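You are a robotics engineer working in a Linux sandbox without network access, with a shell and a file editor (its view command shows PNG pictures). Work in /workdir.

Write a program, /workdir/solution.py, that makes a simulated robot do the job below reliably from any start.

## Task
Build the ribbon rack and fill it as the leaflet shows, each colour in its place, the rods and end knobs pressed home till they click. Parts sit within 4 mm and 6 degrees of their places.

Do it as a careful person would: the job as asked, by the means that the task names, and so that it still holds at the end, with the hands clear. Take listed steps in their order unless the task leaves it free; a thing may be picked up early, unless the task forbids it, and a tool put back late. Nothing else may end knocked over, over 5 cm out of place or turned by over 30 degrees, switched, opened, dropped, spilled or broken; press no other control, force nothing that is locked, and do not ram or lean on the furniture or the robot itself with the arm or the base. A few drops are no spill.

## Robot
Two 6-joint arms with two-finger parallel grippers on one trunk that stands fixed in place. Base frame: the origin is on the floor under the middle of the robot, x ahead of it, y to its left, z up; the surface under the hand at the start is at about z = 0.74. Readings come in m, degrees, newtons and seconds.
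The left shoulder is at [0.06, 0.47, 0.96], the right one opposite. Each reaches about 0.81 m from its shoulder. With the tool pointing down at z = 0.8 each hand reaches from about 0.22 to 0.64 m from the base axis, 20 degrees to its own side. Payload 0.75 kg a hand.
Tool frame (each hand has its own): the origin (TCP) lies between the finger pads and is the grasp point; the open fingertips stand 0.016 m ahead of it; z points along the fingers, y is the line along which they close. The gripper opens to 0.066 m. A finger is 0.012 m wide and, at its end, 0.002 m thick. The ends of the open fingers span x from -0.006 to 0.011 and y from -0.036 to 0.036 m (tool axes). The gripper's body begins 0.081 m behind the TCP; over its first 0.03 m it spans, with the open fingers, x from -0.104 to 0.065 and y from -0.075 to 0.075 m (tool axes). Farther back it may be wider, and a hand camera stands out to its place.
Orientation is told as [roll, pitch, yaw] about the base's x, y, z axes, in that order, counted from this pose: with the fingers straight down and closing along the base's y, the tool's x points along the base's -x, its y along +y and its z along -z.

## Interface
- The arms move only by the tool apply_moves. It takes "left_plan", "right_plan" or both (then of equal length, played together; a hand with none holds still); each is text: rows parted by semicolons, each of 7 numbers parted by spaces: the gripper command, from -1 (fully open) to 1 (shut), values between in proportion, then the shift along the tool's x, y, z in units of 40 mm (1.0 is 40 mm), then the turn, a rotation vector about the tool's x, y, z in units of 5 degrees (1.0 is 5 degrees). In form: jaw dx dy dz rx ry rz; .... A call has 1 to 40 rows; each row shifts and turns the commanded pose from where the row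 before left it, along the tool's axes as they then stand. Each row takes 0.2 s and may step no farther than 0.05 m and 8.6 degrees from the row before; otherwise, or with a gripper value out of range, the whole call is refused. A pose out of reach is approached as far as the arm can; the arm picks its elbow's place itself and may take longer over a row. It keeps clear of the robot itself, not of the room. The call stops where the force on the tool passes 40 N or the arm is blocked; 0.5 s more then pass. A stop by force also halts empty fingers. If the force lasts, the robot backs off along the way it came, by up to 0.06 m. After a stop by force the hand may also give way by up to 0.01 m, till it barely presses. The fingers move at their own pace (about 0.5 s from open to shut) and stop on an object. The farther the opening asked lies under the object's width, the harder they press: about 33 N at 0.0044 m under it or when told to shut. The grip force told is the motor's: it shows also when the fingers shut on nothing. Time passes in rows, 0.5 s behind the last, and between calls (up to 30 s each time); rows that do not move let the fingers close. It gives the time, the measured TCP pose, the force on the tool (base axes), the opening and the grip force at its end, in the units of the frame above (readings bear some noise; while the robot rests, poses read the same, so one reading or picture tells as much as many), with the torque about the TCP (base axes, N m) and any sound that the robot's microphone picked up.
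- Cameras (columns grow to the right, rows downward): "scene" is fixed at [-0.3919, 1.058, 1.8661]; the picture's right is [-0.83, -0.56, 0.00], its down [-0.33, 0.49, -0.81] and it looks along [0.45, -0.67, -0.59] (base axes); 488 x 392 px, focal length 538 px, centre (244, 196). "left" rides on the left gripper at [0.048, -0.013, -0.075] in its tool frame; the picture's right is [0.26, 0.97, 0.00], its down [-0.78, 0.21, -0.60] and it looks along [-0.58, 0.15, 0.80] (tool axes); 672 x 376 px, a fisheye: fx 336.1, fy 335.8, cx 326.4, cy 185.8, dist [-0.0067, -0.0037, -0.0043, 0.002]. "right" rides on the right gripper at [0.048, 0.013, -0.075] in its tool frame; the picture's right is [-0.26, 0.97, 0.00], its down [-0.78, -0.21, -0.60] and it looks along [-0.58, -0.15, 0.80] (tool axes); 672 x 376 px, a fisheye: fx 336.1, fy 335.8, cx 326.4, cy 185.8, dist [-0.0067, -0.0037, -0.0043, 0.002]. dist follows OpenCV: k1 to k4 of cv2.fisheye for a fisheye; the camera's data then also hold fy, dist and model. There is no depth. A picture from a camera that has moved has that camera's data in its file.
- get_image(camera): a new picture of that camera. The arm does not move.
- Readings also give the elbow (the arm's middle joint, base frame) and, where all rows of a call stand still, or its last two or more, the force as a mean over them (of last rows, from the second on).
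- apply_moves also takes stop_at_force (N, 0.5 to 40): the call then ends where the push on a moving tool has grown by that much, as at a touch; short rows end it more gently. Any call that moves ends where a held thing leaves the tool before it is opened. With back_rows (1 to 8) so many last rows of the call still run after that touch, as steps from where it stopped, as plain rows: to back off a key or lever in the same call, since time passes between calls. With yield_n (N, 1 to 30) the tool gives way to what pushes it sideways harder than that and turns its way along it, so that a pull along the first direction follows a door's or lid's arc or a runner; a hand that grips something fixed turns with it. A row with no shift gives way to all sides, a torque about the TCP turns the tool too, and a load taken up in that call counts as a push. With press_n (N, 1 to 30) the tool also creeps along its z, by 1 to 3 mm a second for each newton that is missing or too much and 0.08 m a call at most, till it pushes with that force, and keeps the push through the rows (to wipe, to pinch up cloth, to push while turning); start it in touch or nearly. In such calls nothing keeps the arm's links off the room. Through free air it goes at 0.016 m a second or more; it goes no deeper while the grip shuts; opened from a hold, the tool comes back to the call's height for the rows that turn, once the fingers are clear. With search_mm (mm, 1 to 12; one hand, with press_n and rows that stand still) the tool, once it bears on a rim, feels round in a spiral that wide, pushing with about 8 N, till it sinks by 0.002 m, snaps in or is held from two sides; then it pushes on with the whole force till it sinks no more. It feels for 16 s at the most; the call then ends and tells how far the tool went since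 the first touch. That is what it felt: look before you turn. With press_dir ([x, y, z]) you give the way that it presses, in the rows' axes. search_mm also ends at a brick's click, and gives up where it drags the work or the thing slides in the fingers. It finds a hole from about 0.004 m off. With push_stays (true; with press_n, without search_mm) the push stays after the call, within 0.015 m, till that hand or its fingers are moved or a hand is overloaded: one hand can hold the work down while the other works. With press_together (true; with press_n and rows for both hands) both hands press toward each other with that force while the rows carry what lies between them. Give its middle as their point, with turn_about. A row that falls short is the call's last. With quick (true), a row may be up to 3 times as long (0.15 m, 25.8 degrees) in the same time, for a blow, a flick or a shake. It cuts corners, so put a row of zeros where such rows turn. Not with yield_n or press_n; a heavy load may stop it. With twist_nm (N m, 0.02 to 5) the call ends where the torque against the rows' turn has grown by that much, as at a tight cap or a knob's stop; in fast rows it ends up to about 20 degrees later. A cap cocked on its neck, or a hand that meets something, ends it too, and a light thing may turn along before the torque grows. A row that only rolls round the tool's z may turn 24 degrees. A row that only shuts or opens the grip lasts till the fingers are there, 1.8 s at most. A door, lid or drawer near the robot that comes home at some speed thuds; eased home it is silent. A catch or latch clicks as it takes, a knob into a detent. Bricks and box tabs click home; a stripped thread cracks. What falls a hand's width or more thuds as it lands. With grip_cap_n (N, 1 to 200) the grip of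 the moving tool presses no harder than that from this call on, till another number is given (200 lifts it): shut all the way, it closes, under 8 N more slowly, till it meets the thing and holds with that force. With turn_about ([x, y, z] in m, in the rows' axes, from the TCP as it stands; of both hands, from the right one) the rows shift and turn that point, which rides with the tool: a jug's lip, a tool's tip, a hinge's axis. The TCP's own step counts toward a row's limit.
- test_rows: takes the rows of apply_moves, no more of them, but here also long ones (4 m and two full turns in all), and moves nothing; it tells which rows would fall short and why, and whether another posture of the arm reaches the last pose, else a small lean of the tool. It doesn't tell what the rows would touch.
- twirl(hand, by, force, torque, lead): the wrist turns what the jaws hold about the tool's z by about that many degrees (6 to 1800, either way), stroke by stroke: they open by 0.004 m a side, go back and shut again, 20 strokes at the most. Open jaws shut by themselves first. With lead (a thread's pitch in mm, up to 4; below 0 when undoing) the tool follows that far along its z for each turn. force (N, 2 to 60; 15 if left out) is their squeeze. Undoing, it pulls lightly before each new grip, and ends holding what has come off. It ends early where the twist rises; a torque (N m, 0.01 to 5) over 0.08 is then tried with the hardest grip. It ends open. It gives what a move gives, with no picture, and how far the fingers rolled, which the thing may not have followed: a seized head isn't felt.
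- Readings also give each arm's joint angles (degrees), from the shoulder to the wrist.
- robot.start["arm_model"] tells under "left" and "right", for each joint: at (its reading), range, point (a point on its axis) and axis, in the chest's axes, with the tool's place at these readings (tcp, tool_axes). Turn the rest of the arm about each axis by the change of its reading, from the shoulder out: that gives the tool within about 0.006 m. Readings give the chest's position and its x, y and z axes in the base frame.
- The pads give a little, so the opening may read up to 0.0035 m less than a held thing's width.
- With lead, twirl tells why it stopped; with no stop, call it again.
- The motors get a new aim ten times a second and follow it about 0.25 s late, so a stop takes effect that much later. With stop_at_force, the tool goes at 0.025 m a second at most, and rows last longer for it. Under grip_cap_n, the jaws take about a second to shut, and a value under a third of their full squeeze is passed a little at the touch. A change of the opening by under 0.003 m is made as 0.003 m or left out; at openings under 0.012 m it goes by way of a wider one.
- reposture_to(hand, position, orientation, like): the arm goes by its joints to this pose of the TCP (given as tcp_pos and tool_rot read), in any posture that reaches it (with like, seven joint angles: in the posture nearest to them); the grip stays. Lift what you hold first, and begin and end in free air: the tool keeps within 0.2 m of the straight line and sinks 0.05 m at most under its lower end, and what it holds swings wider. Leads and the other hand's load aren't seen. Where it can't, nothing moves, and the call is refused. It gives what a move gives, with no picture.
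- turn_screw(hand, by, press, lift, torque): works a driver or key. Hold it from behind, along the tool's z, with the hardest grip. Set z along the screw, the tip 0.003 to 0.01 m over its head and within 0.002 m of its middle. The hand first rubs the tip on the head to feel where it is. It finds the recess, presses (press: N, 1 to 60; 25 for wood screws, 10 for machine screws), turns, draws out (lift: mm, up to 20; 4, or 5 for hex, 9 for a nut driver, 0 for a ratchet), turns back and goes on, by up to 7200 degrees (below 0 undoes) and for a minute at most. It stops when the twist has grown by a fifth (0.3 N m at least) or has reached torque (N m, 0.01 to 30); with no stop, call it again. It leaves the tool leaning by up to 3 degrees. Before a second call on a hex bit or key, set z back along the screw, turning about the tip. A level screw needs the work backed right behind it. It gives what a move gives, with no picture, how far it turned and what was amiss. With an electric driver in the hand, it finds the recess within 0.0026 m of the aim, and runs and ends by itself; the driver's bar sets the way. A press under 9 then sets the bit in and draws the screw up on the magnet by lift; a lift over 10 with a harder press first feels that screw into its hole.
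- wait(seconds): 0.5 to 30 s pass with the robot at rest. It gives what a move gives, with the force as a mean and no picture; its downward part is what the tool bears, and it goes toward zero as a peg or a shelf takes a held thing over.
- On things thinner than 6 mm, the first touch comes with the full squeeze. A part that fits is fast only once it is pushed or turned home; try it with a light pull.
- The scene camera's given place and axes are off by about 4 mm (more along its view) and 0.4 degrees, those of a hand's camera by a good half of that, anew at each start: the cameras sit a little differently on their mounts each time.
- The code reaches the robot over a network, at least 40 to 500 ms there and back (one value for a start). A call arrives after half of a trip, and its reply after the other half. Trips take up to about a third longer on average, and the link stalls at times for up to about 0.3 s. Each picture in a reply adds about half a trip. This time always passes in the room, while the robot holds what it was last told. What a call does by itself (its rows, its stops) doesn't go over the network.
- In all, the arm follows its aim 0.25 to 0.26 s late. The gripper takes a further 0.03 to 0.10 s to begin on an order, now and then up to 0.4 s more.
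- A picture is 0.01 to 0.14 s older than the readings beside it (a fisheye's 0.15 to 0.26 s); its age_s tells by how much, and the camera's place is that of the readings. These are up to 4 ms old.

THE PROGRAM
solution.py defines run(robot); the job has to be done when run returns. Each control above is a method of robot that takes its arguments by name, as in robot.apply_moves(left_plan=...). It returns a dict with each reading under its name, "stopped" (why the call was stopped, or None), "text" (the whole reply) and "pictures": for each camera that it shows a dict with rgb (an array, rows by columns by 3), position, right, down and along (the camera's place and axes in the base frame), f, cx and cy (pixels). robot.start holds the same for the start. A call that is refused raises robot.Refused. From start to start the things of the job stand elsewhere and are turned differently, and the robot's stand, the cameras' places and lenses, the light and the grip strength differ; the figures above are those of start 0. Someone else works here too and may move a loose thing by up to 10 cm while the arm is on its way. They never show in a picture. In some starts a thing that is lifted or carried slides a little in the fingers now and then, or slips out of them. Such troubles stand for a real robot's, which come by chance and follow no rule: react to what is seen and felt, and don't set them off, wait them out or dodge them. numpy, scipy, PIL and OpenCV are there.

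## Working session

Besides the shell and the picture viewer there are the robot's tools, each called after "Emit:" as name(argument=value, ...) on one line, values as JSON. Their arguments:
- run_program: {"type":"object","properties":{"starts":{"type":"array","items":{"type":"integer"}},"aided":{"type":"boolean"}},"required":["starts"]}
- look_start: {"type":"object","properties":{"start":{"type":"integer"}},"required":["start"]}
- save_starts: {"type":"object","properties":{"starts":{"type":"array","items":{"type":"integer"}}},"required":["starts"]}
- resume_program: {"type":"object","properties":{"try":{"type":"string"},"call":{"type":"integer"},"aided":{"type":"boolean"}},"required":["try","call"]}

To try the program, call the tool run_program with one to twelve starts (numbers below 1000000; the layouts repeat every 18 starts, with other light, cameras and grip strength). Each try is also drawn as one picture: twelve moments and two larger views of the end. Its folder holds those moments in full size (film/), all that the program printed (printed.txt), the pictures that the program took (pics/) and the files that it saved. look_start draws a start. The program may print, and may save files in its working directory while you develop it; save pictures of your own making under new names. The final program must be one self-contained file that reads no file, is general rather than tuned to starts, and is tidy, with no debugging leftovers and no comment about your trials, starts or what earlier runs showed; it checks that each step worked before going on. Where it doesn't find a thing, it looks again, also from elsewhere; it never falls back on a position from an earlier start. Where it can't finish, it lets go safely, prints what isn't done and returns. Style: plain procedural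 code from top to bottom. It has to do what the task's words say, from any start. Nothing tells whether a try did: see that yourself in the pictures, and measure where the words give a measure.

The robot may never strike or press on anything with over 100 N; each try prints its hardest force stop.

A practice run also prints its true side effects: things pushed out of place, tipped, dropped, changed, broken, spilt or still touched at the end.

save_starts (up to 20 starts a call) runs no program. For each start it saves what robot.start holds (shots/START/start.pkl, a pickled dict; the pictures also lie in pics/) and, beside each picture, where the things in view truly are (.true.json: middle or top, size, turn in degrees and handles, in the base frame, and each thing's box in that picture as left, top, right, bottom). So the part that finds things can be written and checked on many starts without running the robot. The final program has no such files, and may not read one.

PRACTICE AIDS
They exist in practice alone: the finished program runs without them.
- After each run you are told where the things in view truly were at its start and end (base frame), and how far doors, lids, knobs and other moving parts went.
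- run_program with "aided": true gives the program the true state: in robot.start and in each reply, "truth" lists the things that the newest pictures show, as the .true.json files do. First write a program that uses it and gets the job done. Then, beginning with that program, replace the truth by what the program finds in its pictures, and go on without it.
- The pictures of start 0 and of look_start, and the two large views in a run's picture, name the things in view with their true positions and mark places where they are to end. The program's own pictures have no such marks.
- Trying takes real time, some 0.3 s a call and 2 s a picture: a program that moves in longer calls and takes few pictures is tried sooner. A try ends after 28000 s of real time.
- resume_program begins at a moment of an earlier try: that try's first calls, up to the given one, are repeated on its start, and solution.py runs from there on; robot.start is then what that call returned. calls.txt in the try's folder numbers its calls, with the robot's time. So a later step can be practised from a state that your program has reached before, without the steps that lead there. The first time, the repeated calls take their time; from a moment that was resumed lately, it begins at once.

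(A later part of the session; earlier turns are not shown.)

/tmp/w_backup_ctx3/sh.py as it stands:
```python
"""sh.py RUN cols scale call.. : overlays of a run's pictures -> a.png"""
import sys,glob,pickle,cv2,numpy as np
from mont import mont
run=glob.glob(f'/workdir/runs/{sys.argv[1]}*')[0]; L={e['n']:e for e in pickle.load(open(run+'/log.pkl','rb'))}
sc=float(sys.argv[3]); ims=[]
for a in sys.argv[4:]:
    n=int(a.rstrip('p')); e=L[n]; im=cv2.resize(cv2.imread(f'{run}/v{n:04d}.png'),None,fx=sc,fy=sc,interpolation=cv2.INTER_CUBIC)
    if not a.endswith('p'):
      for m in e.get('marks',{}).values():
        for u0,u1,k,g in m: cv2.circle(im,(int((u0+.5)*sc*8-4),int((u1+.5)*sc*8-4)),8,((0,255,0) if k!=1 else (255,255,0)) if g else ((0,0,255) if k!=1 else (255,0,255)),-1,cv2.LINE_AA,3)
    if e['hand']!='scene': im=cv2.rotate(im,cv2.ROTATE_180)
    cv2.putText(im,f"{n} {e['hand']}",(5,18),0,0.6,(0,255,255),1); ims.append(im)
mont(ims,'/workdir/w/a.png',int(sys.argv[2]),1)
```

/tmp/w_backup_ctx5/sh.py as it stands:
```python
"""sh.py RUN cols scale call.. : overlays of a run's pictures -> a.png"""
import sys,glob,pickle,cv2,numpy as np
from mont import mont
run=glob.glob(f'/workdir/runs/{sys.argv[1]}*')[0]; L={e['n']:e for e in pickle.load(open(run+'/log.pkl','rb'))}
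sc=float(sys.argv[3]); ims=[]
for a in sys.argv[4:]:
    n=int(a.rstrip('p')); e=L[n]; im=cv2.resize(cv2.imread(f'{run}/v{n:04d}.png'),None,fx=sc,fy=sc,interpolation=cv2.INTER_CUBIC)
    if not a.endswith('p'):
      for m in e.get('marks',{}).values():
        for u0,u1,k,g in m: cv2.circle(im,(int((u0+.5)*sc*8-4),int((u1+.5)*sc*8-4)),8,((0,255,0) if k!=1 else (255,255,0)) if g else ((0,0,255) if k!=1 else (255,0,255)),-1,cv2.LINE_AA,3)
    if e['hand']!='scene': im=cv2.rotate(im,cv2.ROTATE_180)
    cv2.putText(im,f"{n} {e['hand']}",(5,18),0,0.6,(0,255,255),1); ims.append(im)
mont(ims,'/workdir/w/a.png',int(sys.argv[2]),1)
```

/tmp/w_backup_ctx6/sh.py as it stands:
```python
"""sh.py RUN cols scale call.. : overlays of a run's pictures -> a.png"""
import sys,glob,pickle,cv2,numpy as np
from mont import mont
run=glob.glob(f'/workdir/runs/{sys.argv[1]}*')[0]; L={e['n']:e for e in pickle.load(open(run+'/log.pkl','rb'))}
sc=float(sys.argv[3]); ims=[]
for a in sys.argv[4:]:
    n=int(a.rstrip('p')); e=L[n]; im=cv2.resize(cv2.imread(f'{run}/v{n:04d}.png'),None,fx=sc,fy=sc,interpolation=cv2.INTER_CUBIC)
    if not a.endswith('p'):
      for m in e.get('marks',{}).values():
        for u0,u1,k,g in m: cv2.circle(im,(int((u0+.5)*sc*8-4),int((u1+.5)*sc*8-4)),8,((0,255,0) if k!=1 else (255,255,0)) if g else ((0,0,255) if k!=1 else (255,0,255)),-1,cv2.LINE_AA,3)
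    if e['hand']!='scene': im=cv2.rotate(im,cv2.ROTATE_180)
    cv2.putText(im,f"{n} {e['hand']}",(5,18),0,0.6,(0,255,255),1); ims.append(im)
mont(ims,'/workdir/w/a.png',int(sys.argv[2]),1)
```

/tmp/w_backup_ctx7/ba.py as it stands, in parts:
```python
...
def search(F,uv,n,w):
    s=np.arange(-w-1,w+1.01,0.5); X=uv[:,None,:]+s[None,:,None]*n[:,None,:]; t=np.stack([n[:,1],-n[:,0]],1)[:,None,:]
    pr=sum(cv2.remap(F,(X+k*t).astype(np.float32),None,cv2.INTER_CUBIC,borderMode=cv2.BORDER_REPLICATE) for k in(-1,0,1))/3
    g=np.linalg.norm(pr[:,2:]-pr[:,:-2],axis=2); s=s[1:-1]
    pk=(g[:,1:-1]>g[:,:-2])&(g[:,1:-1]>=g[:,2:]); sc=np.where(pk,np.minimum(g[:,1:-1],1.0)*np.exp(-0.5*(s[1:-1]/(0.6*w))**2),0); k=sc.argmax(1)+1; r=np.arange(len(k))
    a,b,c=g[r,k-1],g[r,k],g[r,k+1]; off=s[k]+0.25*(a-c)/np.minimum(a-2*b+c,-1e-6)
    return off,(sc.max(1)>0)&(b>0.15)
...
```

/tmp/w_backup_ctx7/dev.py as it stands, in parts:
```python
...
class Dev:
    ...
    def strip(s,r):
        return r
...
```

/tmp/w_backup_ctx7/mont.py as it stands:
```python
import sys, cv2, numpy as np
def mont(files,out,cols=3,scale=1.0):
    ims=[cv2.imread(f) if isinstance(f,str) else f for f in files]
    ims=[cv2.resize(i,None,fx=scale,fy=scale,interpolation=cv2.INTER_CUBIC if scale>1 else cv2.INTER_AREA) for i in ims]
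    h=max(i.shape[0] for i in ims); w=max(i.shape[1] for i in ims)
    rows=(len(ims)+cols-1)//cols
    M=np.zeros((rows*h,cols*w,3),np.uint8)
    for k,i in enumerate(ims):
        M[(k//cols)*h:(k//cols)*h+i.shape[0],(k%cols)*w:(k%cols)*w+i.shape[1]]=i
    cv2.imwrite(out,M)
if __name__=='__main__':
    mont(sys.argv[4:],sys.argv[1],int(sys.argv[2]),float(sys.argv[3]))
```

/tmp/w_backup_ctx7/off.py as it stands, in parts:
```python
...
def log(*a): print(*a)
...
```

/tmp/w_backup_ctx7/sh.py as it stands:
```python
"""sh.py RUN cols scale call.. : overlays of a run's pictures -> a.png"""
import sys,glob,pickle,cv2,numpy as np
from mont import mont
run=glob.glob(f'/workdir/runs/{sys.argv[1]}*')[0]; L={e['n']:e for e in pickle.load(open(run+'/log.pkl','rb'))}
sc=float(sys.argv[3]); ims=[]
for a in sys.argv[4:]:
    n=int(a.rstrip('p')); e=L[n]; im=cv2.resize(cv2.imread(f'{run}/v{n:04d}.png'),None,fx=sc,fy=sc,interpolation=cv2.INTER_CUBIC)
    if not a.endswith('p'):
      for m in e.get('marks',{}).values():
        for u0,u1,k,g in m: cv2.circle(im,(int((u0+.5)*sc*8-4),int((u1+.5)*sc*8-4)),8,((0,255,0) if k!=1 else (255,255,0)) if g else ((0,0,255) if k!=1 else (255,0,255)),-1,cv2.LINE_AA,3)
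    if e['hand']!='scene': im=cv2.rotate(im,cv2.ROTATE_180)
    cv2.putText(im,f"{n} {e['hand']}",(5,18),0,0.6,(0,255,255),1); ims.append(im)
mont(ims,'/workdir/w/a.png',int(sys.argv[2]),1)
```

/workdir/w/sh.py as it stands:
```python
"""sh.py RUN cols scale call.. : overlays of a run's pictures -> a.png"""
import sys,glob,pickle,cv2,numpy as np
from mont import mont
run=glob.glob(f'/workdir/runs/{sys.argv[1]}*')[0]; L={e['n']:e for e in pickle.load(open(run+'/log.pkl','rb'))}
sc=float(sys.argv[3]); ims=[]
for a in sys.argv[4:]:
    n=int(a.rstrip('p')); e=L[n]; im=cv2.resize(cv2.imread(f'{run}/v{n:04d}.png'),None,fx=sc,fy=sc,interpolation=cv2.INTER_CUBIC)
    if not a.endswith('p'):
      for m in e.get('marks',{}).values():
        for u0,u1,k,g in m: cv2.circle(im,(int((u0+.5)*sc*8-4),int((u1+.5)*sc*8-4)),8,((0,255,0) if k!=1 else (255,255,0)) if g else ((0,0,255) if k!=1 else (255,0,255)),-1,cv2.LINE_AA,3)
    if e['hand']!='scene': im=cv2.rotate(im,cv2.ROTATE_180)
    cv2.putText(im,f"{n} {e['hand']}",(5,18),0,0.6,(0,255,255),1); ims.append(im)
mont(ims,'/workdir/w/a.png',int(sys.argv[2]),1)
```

```bash
cd /workdir/w; cat > t23.py <<'EOF'
from off import *
import re
pat=sys.argv[1]
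for rn in sys.argv[2:]:
    run=glob.glob(f'/workdir/runs/{rn}*')[0]; txt=open(run+'/log.txt').read().split('\n')
    last=None
    for i,l in enumerate(txt):
        if re.match(r'  #\d+ [lr] t',l): last=l
        if re.search('entered '+pat,l): print(rn[-3:],last.split()[0],l.strip()[8:].ljust(58),re.search(r'err.*F \[.*?\]',last).group(0))
EOF
python3 t23.py "(rod 3|knob)" 027_start243 027_start250; cat cal1.py cal2.py
```

```text
243 #175 rod 3 4.5 -0.4 [  2.1 -12.4   0.7   1.4  -0.3   0.3]       err [ 1.5 -2.9 -0.4 -0.2 -0.2  0.3] F [-8.1, -11.1, 3.0]
243 #182 rod 3 4.5 -0.4 [  3.9 -12.4   1.2   0.7  -0.3  -0.4]       err [ 2.9 -2.8  0.3 -0.3 -0.2 -0.1] F [-7.8, -10.4, 1.5]
243 #192 rod 3 4.5 1.1 [  0.8 -10.9  -0.1   1.2  -0.2   0.5]        err [ 0.7 -1.7 -1.1 -0.5 -0.2  0.3] F [-9.4, -9.9, 1.8]
243 #199 rod 3 4.5 -0.4 [  4.7 -12.4   0.5   0.6  -0.4  -0.3]       err [ 3.1 -2.3 -0.4 -0.3 -0.3  0. ] F [-6.0, -7.5, 1.9]
243 #206 rod 3 4.5 5.4 [ 0.1 -6.6 -0.1  0.1  0.  -0.1]              err [ 1.   0.5 -1.2  0.   0.1 -0. ] F [-0.6, -1.5, -0.4]
243 #209 rod 3 8.5 9.7 [ 0.3 -2.3 -0.2 -0.2  0.1  0.2]              err [-0.1  0.5 -0.7  0.   0.2  0.2] F [-5.8, -5.1, -0.1]
243 #457 knob 1 4.5 0.2 [ 0.7 -8.8 -0.4  0.9  0.3 -0.1]             err [ 0.6 -4.  -0.8 -0.2  0.3  0.1] F [-7.5, -13.9, 5.7]
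243 #464 knob 1 4.5 -1.5 [  3.6 -10.5  -0.5   1.3  -0.    0. ]      err [ 2.3 -4.3 -0.4 -0.2  0.  -0.2] F [-5.3, -12.2, 4.6]
243 #474 knob 1 4.5 0.3 [ 0.6 -8.7 -0.4  0.9 -0.1 -0. ]             err [ 0.2 -1.6 -0.4 -0.2 -0.1  0. ] F [-4.6, -9.3, 4.8]
243 #484 knob 1 4.5 0.4 [ 3.9 -8.6 -1.3  0.6  0.3 -0.3]             err [ 2.  -2.5 -1.5 -0.2  0.1 -0.2] F [-4.4, -11.1, 4.0]
243 #491 knob 1 4.5 4.7 [ 0.2 -4.3  0.4  0.2  0.4 -0.2]             err [ 0.6 -0.4 -0.8 -0.   0.3 -0.2] F [-3.1, -4.2, 1.0]
243 #494 knob 1 8.5 8.5 [ 0.6 -0.5  0.3 -0.8  0.2 -0.4]             err [-0.2 -0.7 -0.7 -0.2  0.1 -0.2] F [-3.8, -5.9, 1.6]
243 #535 knob 2 4.5 1.5 [ 0.9 -7.5 -0.4  0.8 -0.2 -0.1]             err [ 0.8 -1.9  0.3 -0.1 -0.2  0.2] F [-8.3, -10.5, 4.3]
243 #538 knob 2 8.5 1.7 [ 0.8 -7.3 -0.6  1.5 -0.2 -0.6]             err [ 1.5 -4.2 -0.5 -0.1 -0.1  0.3] F [-10.4, -14.4, 5.4]
243 #548 knob 2 4.5 2.0 [ 0.8 -7.  -0.2  0.1  0.1 -0.2]             err [ 0.5 -1.8 -0.  -0.2  0.1  0.1] F [-5.8, -7.5, 3.5]
243 #551 knob 2 8.5 2.1 [ 0.7 -6.9 -0.4  1.  -0.1 -0.5]             err [ 1.1 -3.7  0.3 -0.1 -0.2  0.1] F [-11.0, -15.8, 7.0]
243 #561 knob 2 4.5 1.8 [ 1.2 -7.2 -0.3  1.   0.1 -0.4]             err [ 1.1 -1.4  0.2 -0.3  0.   0.1] F [-8.1, -9.6, 3.9]
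243 #564 knob 2 8.5 1.7 [ 1.1 -7.3 -0.3  0.4 -0.3 -0.3]             err [ 1.7 -4.2  0.1 -0.2 -0.3  0.2] F [-10.5, -13.3, 4.7]
243 #574 knob 2 4.5 0.5 [ 4.2 -8.5 -1.4  0.9 -0.2 -0.3]             err [ 2.2 -2.6 -0.3 -0.2 -0.2 -0.1] F [-6.3, -8.1, 3.8]
243 #584 knob 2 4.5 5.0 [ 0.2 -4.   0.3 -0.5 -0.3 -0.1]             err [ 0.5 -0.4 -0.8 -0.2 -0.2 -0.1] F [-4.4, -4.2, 0.8]
243 #587 knob 2 8.5 9.0 [ 0.4  0.   0.  -0.8 -0.   0.2]             err [ 0.1  0.  -0.2 -0.1  0.   0.3] F [-5.7, -5.2, 2.1]
243 #627 knob 3 4.5 2.8 [ 1.1 -6.2  0.6  0.4  0.1 -0.3]             err [ 0.4 -1.3  0.2 -0.   0.1 -0.1] F [-5.8, -4.8, 1.7]
243 #630 knob 3 8.5 2.5 [ 1.1 -6.5  0.4  0.9 -0.3 -0.3]             err [ 0.8 -3.7  1.7 -0.3 -0.3 -0.1] F [-12.0, -10.6, 5.7]
243 #640 knob 3 4.5 2.9 [ 0.5 -6.1  0.4  0.6  0.  -0.3]             err [-0.2 -0.8  0.1 -0.1  0.  -0.1] F [-5.1, -4.3, 1.4]
243 #643 knob 3 8.5 2.9 [ 0.5 -6.1  0.2  1.4 -0.  -0.2]             err [ 0.5 -3.2  1.4  0.1 -0.1  0.2] F [-10.8, -11.3, 4.9]
243 #653 knob 3 4.5 2.9 [ 0.1 -6.1  0.2  0.8  0.2 -0.3]             err [-0.7 -0.3 -0.2  0.1  0.1 -0.2] F [-6.2, -4.7, 1.1]
243 #656 knob 3 8.5 2.7 [ 0.2 -6.3  0.1  1.7 -0.1 -0.5]             err [ 0.2 -3.2  0.9 -0.1 -0.2  0. ] F [-10.8, -11.5, 4.4]
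243 #666 knob 3 4.5 0.8 [ 3.6 -8.2  0.   1.  -0.2 -0.2]             err [ 1.7 -1.8  0.2  0.1 -0.3  0. ] F [-6.3, -6.2, 1.3]
243 #676 knob 3 4.5 2.4 [ 0.7 -6.6  0.1  0.8  0.1 -0.4]             err [ 1.2 -0.9  0.3 -0.2  0.  -0.2] F [-6.5, -5.4, 1.2]
243 #679 knob 3 8.5 2.3 [ 0.6 -6.7  0.1  1.4  0.3 -0.3]             err [ 1.4 -3.5  0.9  0.1  0.1  0.2] F [-10.8, -11.5, 2.7]
243 #689 knob 3 4.5 0.7 [ 2.6 -8.3  1.3  0.7  0.1 -0.4]             err [ 1.8 -2.   0.1  0.2  0.2 -0.3] F [-5.5, -6.7, 1.9]
243 #699 knob 3 4.5 1.7 [ 1.3 -7.3 -0.4  0.6 -0.2  0.1]             err [ 0.7 -1.3  1.2  0.1 -0.2  0.2] F [-6.5, -5.1, 1.3]
243 #702 knob 3 8.5 1.6 [ 1.2 -7.4 -0.6  1.4  0.1 -0.5]             err [ 1.5 -4.1  0.4 -0.1  0.   0.1] F [-10.7, -10.8, 3.2]
243 #712 knob 3 4.5 0.4 [ 5.  -8.6  1.6  0.8 -0.  -0.4]             err [ 2.5 -2.3  0.9  0.1 -0.1 -0.2] F [-6.4, -5.7, 0.8]
243 #722 knob 3 4.5 1.8 [ 0.  -7.2  0.8  0.8  0.  -0.2]             err [ 1.3 -1.1 -0.2 -0.2 -0.  -0.1] F [-5.9, -5.4, -0.1]
243 #725 knob 3 8.5 8.2 [-0.2 -0.8  0.7 -0.6  0.1  0. ]             err [-0.6 -0.3  0.2 -0.2 -0.   0.2] F [-7.6, -6.1, 0.4]
250 #220 rod 3 4.5 0.7 [  1.  -11.3  -0.3   1.6  -0.3  -0.1]        err [ 1.2 -1.  -1.  -0.5 -0.2  0.2] F [-8.9, -6.8, 2.6]
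250 #230 rod 3 4.5 0.5 [  1.  -11.5  -0.2   0.6  -0.3   0.2]        err [ 0.2 -2.2 -0.9 -0.1 -0.3  0. ] F [-8.8, -9.0, 3.5]
250 #237 rod 3 4.5 -0.5 [  3.3 -12.5   0.3   0.5  -0.2  -0.1]       err [ 1.8 -3.8 -0.2 -0.3 -0.  -0.1] F [-8.5, -9.7, 3.2]
250 #244 rod 3 4.5 -0.5 [  4.8 -12.5  -1.    0.3  -0.3  -0.2]       err [ 2.5 -3.1 -1.5 -0.5 -0.2 -0. ] F [-9.1, -9.0, 1.1]
250 #251 rod 3 4.5 3.4 [ 0.3 -8.6 -0.4  1.1 -0.2  0.1]              err [ 1.   0.4 -1.6  0.  -0.2  0.1] F [-3.7, -2.2, 1.2]
250 #254 rod 3 8.5 10.7 [ 0.5 -1.3 -0.5  0.  -0.2  0.4]             err [ 0.1  2.  -0.4 -0.  -0.1  0.3] F [-8.2, -3.8, 1.0]
250 #499 knob 1 4.5 5.2 [ 0.2 -3.8  0.2  0.1  0.1  0.3]             err [-0.7  0.9 -1.   0.2  0.1 -0. ] F [-3.4, -2.3, 3.6]
250 #502 knob 1 8.5 7.0 [ 0.2 -2.   0.1 -0.4  0.3 -0.1]             err [-0.6 -1.6 -0.6 -0.2  0.4 -0.2] F [-4.9, -9.2, 2.8]
250 #532 knob 2 4.5 0.0 [ 1.5 -9.  -0.5 -0.3 -0.2  0.3]             err [ 0.3 -2.9 -0.4 -0.2 -0.1  0.1] F [-7.4, -7.5, 2.8]
250 #539 knob 2 4.5 0.3 [ 1.3 -8.7 -0.2  0.2 -0.5  0.5]             err [-0.  -3.   0.  -0.  -0.4  0.1] F [-8.3, -5.8, 3.5]
250 #546 knob 2 4.5 0.4 [ 2.  -8.6 -0.9  0.8 -0.4  0.4]             err [ 0.4 -2.9 -0.3  0.  -0.3 -0.2] F [-6.4, -7.2, 3.6]
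250 #553 knob 2 4.5 -0.5 [ 4.1 -9.5 -1.5  0.8 -0.1  0.3]            err [ 1.2 -4.  -0.7 -0.1 -0.1 -0.1] F [-6.6, -8.7, 4.7]
250 #560 knob 2 4.5 1.5 [ 1.2 -7.5 -0.7  2.  -0.4  0.1]             err [ 0.9 -1.5 -0.4 -0.3 -0.3 -0.1] F [-7.7, -8.8, 5.0]
250 #563 knob 2 8.5 1.7 [ 1.  -7.3 -1.   2.6 -0.2 -0.2]             err [-0.2 -4.7 -0.6 -0.1 -0.   0.2] F [-7.6, -8.7, 4.7]
250 #573 knob 2 4.5 3.3 [ 0.9 -5.7  1.   0.5  0.   0.3]             err [-0.5  0.2 -0.2  0.1 -0.  -0.1] F [-5.4, -3.7, -0.6]
250 #576 knob 2 8.5 7.0 [ 1.  -2.   0.8 -1.  -0.2  0.2]             err [-0.1 -1.6  0.1 -0.2 -0.2  0.1] F [-3.2, -4.6, 3.3]
250 #616 knob 3 4.5 4.8 [ 0.5 -4.2  1.  -0.7  0.1  0.1]             err [-0.5 -0.1 -0.1 -0.3  0.1 -0. ] F [-5.4, -2.7, 2.0]
250 #619 knob 3 8.5 8.1 [ 0.4 -0.9  0.4 -0.3 -0.  -0.1]             err [-0.  -0.4  0.1 -0.1 -0.1  0. ] F [-2.6, -0.5, 2.1]
# collects edge residuals of all things
from off import *
import re
out=[]
for rn in sys.argv[2:]:
    run,L=runlog(rn); txt=open(run+'/log.txt').read()
    ns=[n for n,e in L.items() if n>17 and e["name"]=="get_image" and "marks" in e and 'names' in e and e['marks']]
    m=re.search(r'== done rod 3 call (\d+)',txt); m2=re.search(r'== done spool \d+ call (\d+)\nstep \w+ knob 1',txt)
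    last={}
    for n in ns:
        e=L[n]; p=np.array(e['picture']['position']); h=e['hand']
        if h in last and np.linalg.norm(p-last[h][0])<0.015 and n-last[h][1]<14: continue
        if m and m2 and int(m.group(1))<n<int(m2.group(1)) and n%3: continue
        last[h]=p,n
        v=load(rn,n); list_places()
        for x in ('base','mat','tray'): loosen(x,spread(0.7,0.2))
        follow(v,e['names'])
        names=[x for x in v['marks'] if seen(v,x,0.6,6) and 'finger' not in x]
        if not names: continue
        ed=visible_edges(v,names); eye=h+' eye'
        off,sc=edge_candidates(v,ed,names,np.full(len(ed['kind']),6.0))
        sl=edge_slopes(v,ed,[on(eye,x) for x in names])[1]
        out.append(dict(rn=rn,n=n,hand=h,names=names,ed=ed,off=off,sc=sc,sl=sl,poses={x:where(x) for x in names+['base','mat','tray']},parents={x:things[x]['parent'] for x in things},fast={x:things[x].get('fast') for x in things},seats={x:places[x][:2] for x in places}))
    print(rn,len(out),flush=True)
pickle.dump(out,open(sys.argv[1],'wb'))
from off import *
D=pickle.load(open('/tmp/calA.pkl','rb'))+pickle.load(open('/tmp/calB.pkl','rb'))
state('026_start216',17)
HOME={'upright':shift(-0.3,-0.6,7+TENON)}
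HOME.update({n:shift(*h) for n,h in zip(RODS+KNOBS+SPOOLS,ROD_HOMES+KNOB_HOMES+SPOOL_HOMES)})
def row_of(n,p,pull):
    E=things[n]['shape']['edges']; d=np.linalg.norm(E[:,:3]-p,axis=1); k=d.argmin(); p=p/MM; kind=n.split()[0]; row={}
    if kind=='bar': c=np.array([0,np.sign(p[1])*50,p[2]])
    elif kind=='upright': c=min([np.array([x,p[1],z]) for x,z in ROD_HOLES],key=lambda c:np.linalg.norm(c-p))
    elif kind=='base': c=np.array([BAR_X,BAR_Y+np.sign(p[1]-BAR_Y)*BAR_LEGS,0])
    else: c=np.array([0,p[1],0])
    u,r=unit(p-c),np.linalg.norm(p-c)
    if d[k]>1e-7 and things[n]['shape']['rounding'] and d[k]<1.2*MM and (kind=='bar' and p[2]>-6.5 or kind=='knob' and abs(p[1])>7.6 and r<12.55): d[k]=0
    faces=[E[k,6:9],E[k,9:12]] if d[k]<1e-7 else [None]
    for j,f in enumerate(faces):
        if f is None or (j==1 and abs(abs(f@u)-1)<1e-3 and r<30 and (kind in('rod','knob','spool') or r<6)):
            row[kind,'r',round(r if f is None else np.linalg.norm((E[k,:3]/MM-c)*([1,1,0] if kind in ('bar','base') else [1,0,1])),1)]=pull@u
            if kind in('upright','base'):
                for a in ((0,2) if kind=='upright' else (0,1)): row[kind,'hole%.0f,%.0f'%(c[0],c[1]),'xyz'[a]]=pull[a]
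        else:
            g=f*np.sign(f[abs(f).argmax()]); row[kind,str(g.round(1)+0),round(g@E[k,:3]/MM,1)]=pull@g
    return row
pics=[]; keys={}
for d in D:
    ed=d['ed']; par=d['parents']
    def top(n): return n if par[n] is None or par[n] in HANDS else top(par[n])
    for R in {top(n) for n in d['names']}:
        if R not in d['poses']: continue
        W=d['poses'][R]; rows=[]; B=[]; b=[]; loc={}; sds=[[5*MM]*3+[2*DEG]*3]
        def nominal(n):
            if n==R: return W
            return nominal(par[n])@(d['seats'][n][1] if R=='base' else HOME[n])
        def cols(n):
            if n not in loc:
                loc[n]=6*len(sds); k=n.split()[0]
                s={'upright':[0.1,0.15,0.05,0.8,0.03,0.15],'rod':[0.1,0.3,0.1,0.6,0.01,0.6],'knob':[0.1,0.3,0.1,0.7,0.01,0.7],'spool':[0.4,1.5,0.3,1.5,0.01,1.5],'bar':[0.2,0.2,0.1,0.2,1,0.2]}[k] if R=='base' else [0.3,0.5,0.05,0.3,0.05,0.3]
                sds.append(np.array(s)*np.repeat([MM,DEG],3))
            return loc[n]
        for i in range(len(d['sc'])):
            n=d['names'][ed['thing'][i]]; sc=d['sc'][i]
            if top(n)!=R or sc[0]<0.3 or sc[1]>0.6*sc[0] or (n in KNOBS and R=='base' and not d['fast'][n]): continue
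            sl=d['sl'][i]; P=d['poses'][n]; N=nominal(n)
            if n.split()[0] in ('rod','knob','spool') and n!=R:
                if (inverse(N)@P)[1,1]<0: N=N@pose(turn(X,180))
                M=inverse(N)@P; N=N@pose(turn(Y,np.arctan2(M[0,2],M[0,0])/DEG))
            if n=='bar' and (inverse(N)@P)[1,1]<0: N=N@pose(turn(Z,180))
            row=row_of(n,ed['local'][i],sl[:3]*MM); row['px','all',min(int(ed['kind'][i]),3)%3]=1
            res=d['off'][i,0]-sl@to_twist(inverse(P)@N); l={0:sl@adjoint(inverse(P)@W)}; m=n
            while m!=R:
                a=sl@adjoint(inverse(P)@nominal(m)); l[cols(m)]=a
                for ax in range(3): row['@'+R,m if 'spool' not in m else 'spool','xyz'[ax]]=a[ax]*MM
                m=par[m]
            for k in row: keys.setdefault(k,len(keys))
            rows.append(row); B.append(l); b.append(res)
        if len(b)>40:
            Bm=np.zeros((len(b),6*len(sds)))
            for i,l in enumerate(B):
                for k,a in l.items(): Bm[i,k:k+6]=a
            pics.append((rows,Bm,np.array(b),np.diag(1/np.concatenate(sds)**2)))
P=[]
for rows,B,b,prior in pics:
    A=np.zeros((len(b),len(keys)),np.float32)
    for i,r in enumerate(rows):
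        for k,x in r.items(): A[i,keys[k]]=x
    P.append([A,B,b,np.zeros(B.shape[1]),prior])
H0=np.diag([0.05 if k[0][0]=='@' else 0.5 for k in keys])
def tie(*ks):
    a=np.zeros(len(keys))
    for k,s in ks: a[keys[k]]=s
    H0[:]+=np.outer(a,a)*1e4
ax=['[1. 0. 0.]','[0. 1. 0.]','[0. 0. 1.]']
for a,h in ((0,120),(1,110)):
    tie((('base',ax[a],h),1)); tie((('base',ax[a],-h),1))
tie((('base',ax[2],0),1)); tie((('upright',ax[0],100),1),(('upright',ax[0],-100),1)); tie((('upright',ax[1],UPRIGHT_HALF),1),(('upright',ax[1],-UPRIGHT_HALF),1))
tie((('upright',ax[2],0),1)); tie((('rod',ax[1],0),1)); tie((('knob',ax[1],KNOB_HALF),1),(('knob',ax[1],-KNOB_HALF),1)); tie((('spool',ax[1],9),1),(('spool',ax[1],-9),1))
for n,a,h in (('tray',0,150),('tray',1,120),('mat',0,150)):
    tie(((n,ax[a],h),1)); tie(((n,ax[a],-h),1))
tie((('tray',ax[2],6),1)); tie((('mat',ax[2],6),1)); tie((('mat',ax[1],-221.5),1))
x=np.zeros(len(keys))
for c in (6,4,3,2,1.5,1,.8,.8):
    H=H0.copy(); g=np.zeros(len(keys)); keep=[]
    for p in P:
        A,B,b,y,prior=p; w=1/(1+((b-A@x-B@y)/c)**2)**2/3
        C=np.linalg.inv(B.T@(B*w[:,None])+prior); AB=A.T@(B*w[:,None])
        H+=A.T@(A*w[:,None])-AB@C@AB.T; g+=A.T@(w*b)-AB@C@(B.T@(w*b)); keep.append((C,w))
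    x=np.linalg.solve(H,g)
    for p,(C,w) in zip(P,keep): p[3]=C@(p[1].T@(w*(p[2]-p[0]@x)))
r=np.concatenate([p[2]-p[0]@x-p[1]@p[3] for p in P]); print(len(P),len(r),'median res',np.median(abs(r)),'inl',np.mean(abs(r)<1))
sd=np.sqrt(np.diag(np.linalg.inv(H))); last=None
for k in sorted(keys,key=str):
    if 0.011<sd[keys[k]]<0.7:
        if k[0]!=last: print('\n'+k[0],end=': '); last=k[0]
        print(dict(zip(ax,'xyz')).get(k[1],k[1]),k[2],'%+.2f(%.1f)'%(x[keys[k]],sd[keys[k]]),end=' | ')
print()
```

```bash
cd /workdir/w; python3 sh.py 027_start243 3 0.8 173p 174p 67p 455p 456p 64p; grep -n -m3 "lined up upright" ../runs/027_start243/log.txt;  grep -B4 -m1 "lined up upright" ../runs/027_start243/log.txt | cut -c1-60
```

```text
67:   lined up upright [ 0.2  0.4  0.1 -0.  -0.1  0.1] hold [  50.2   -0.1   74.4   -0.2 -154.7    0. ]
  #48 l see f-1:72/0.83 mat:47/0.62 tray:28/0.96 base:58/1.0
  #49 l t78 n3 at [433.  27. 887.] err [-0.   0.3  0.3 -0.1 
  #50 r see tray:31/0.97 base:112/0.96 up:115/0.97 s5:12/1.0
  #51 l see f-1:72/0.78 mat:28/0.89 tray:32/1.00 base:76/1.0
   lined up upright [ 0.2  0.4  0.1 -0.  -0.1  0.1] hold [  [ WARN:0@0.219] global loadsave.cpp:275 findDecoder imread_('/workdir/runs/027_start243/v0067.png'): can't open/read file: check file path/integrity
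Traceback (most recent call last):
  File "/workdir/w/sh.py", line 7, in <module>
    n=int(a.rstrip('p')); e=L[n]; im=cv2.resize(cv2.imread(f'{run}/v{n:04d}.png'),None,fx=sc,fy=sc,interpolation=cv2.INTER_CUBIC)
                                     ~~~~~~~~~~^^^^^^^^^^^^^^^^^^^^^^^^^^^^^^^^^^^^^^^^^^^^^^^^^^^^^^^^^^^^^^^^^^^^^^^^^^^^^^^^^^
cv2.error: OpenCV(4.12.0) /io/opencv/modules/imgproc/src/resize.cpp:4208: error: (-215:Assertion failed) !ssize.empty() in function 'resize'
```

```bash
cd /workdir/w; python3 sh.py 027_start243 3 0.8 173p 174p 50p 455p 456p 51p
```

```text
(no output)
```

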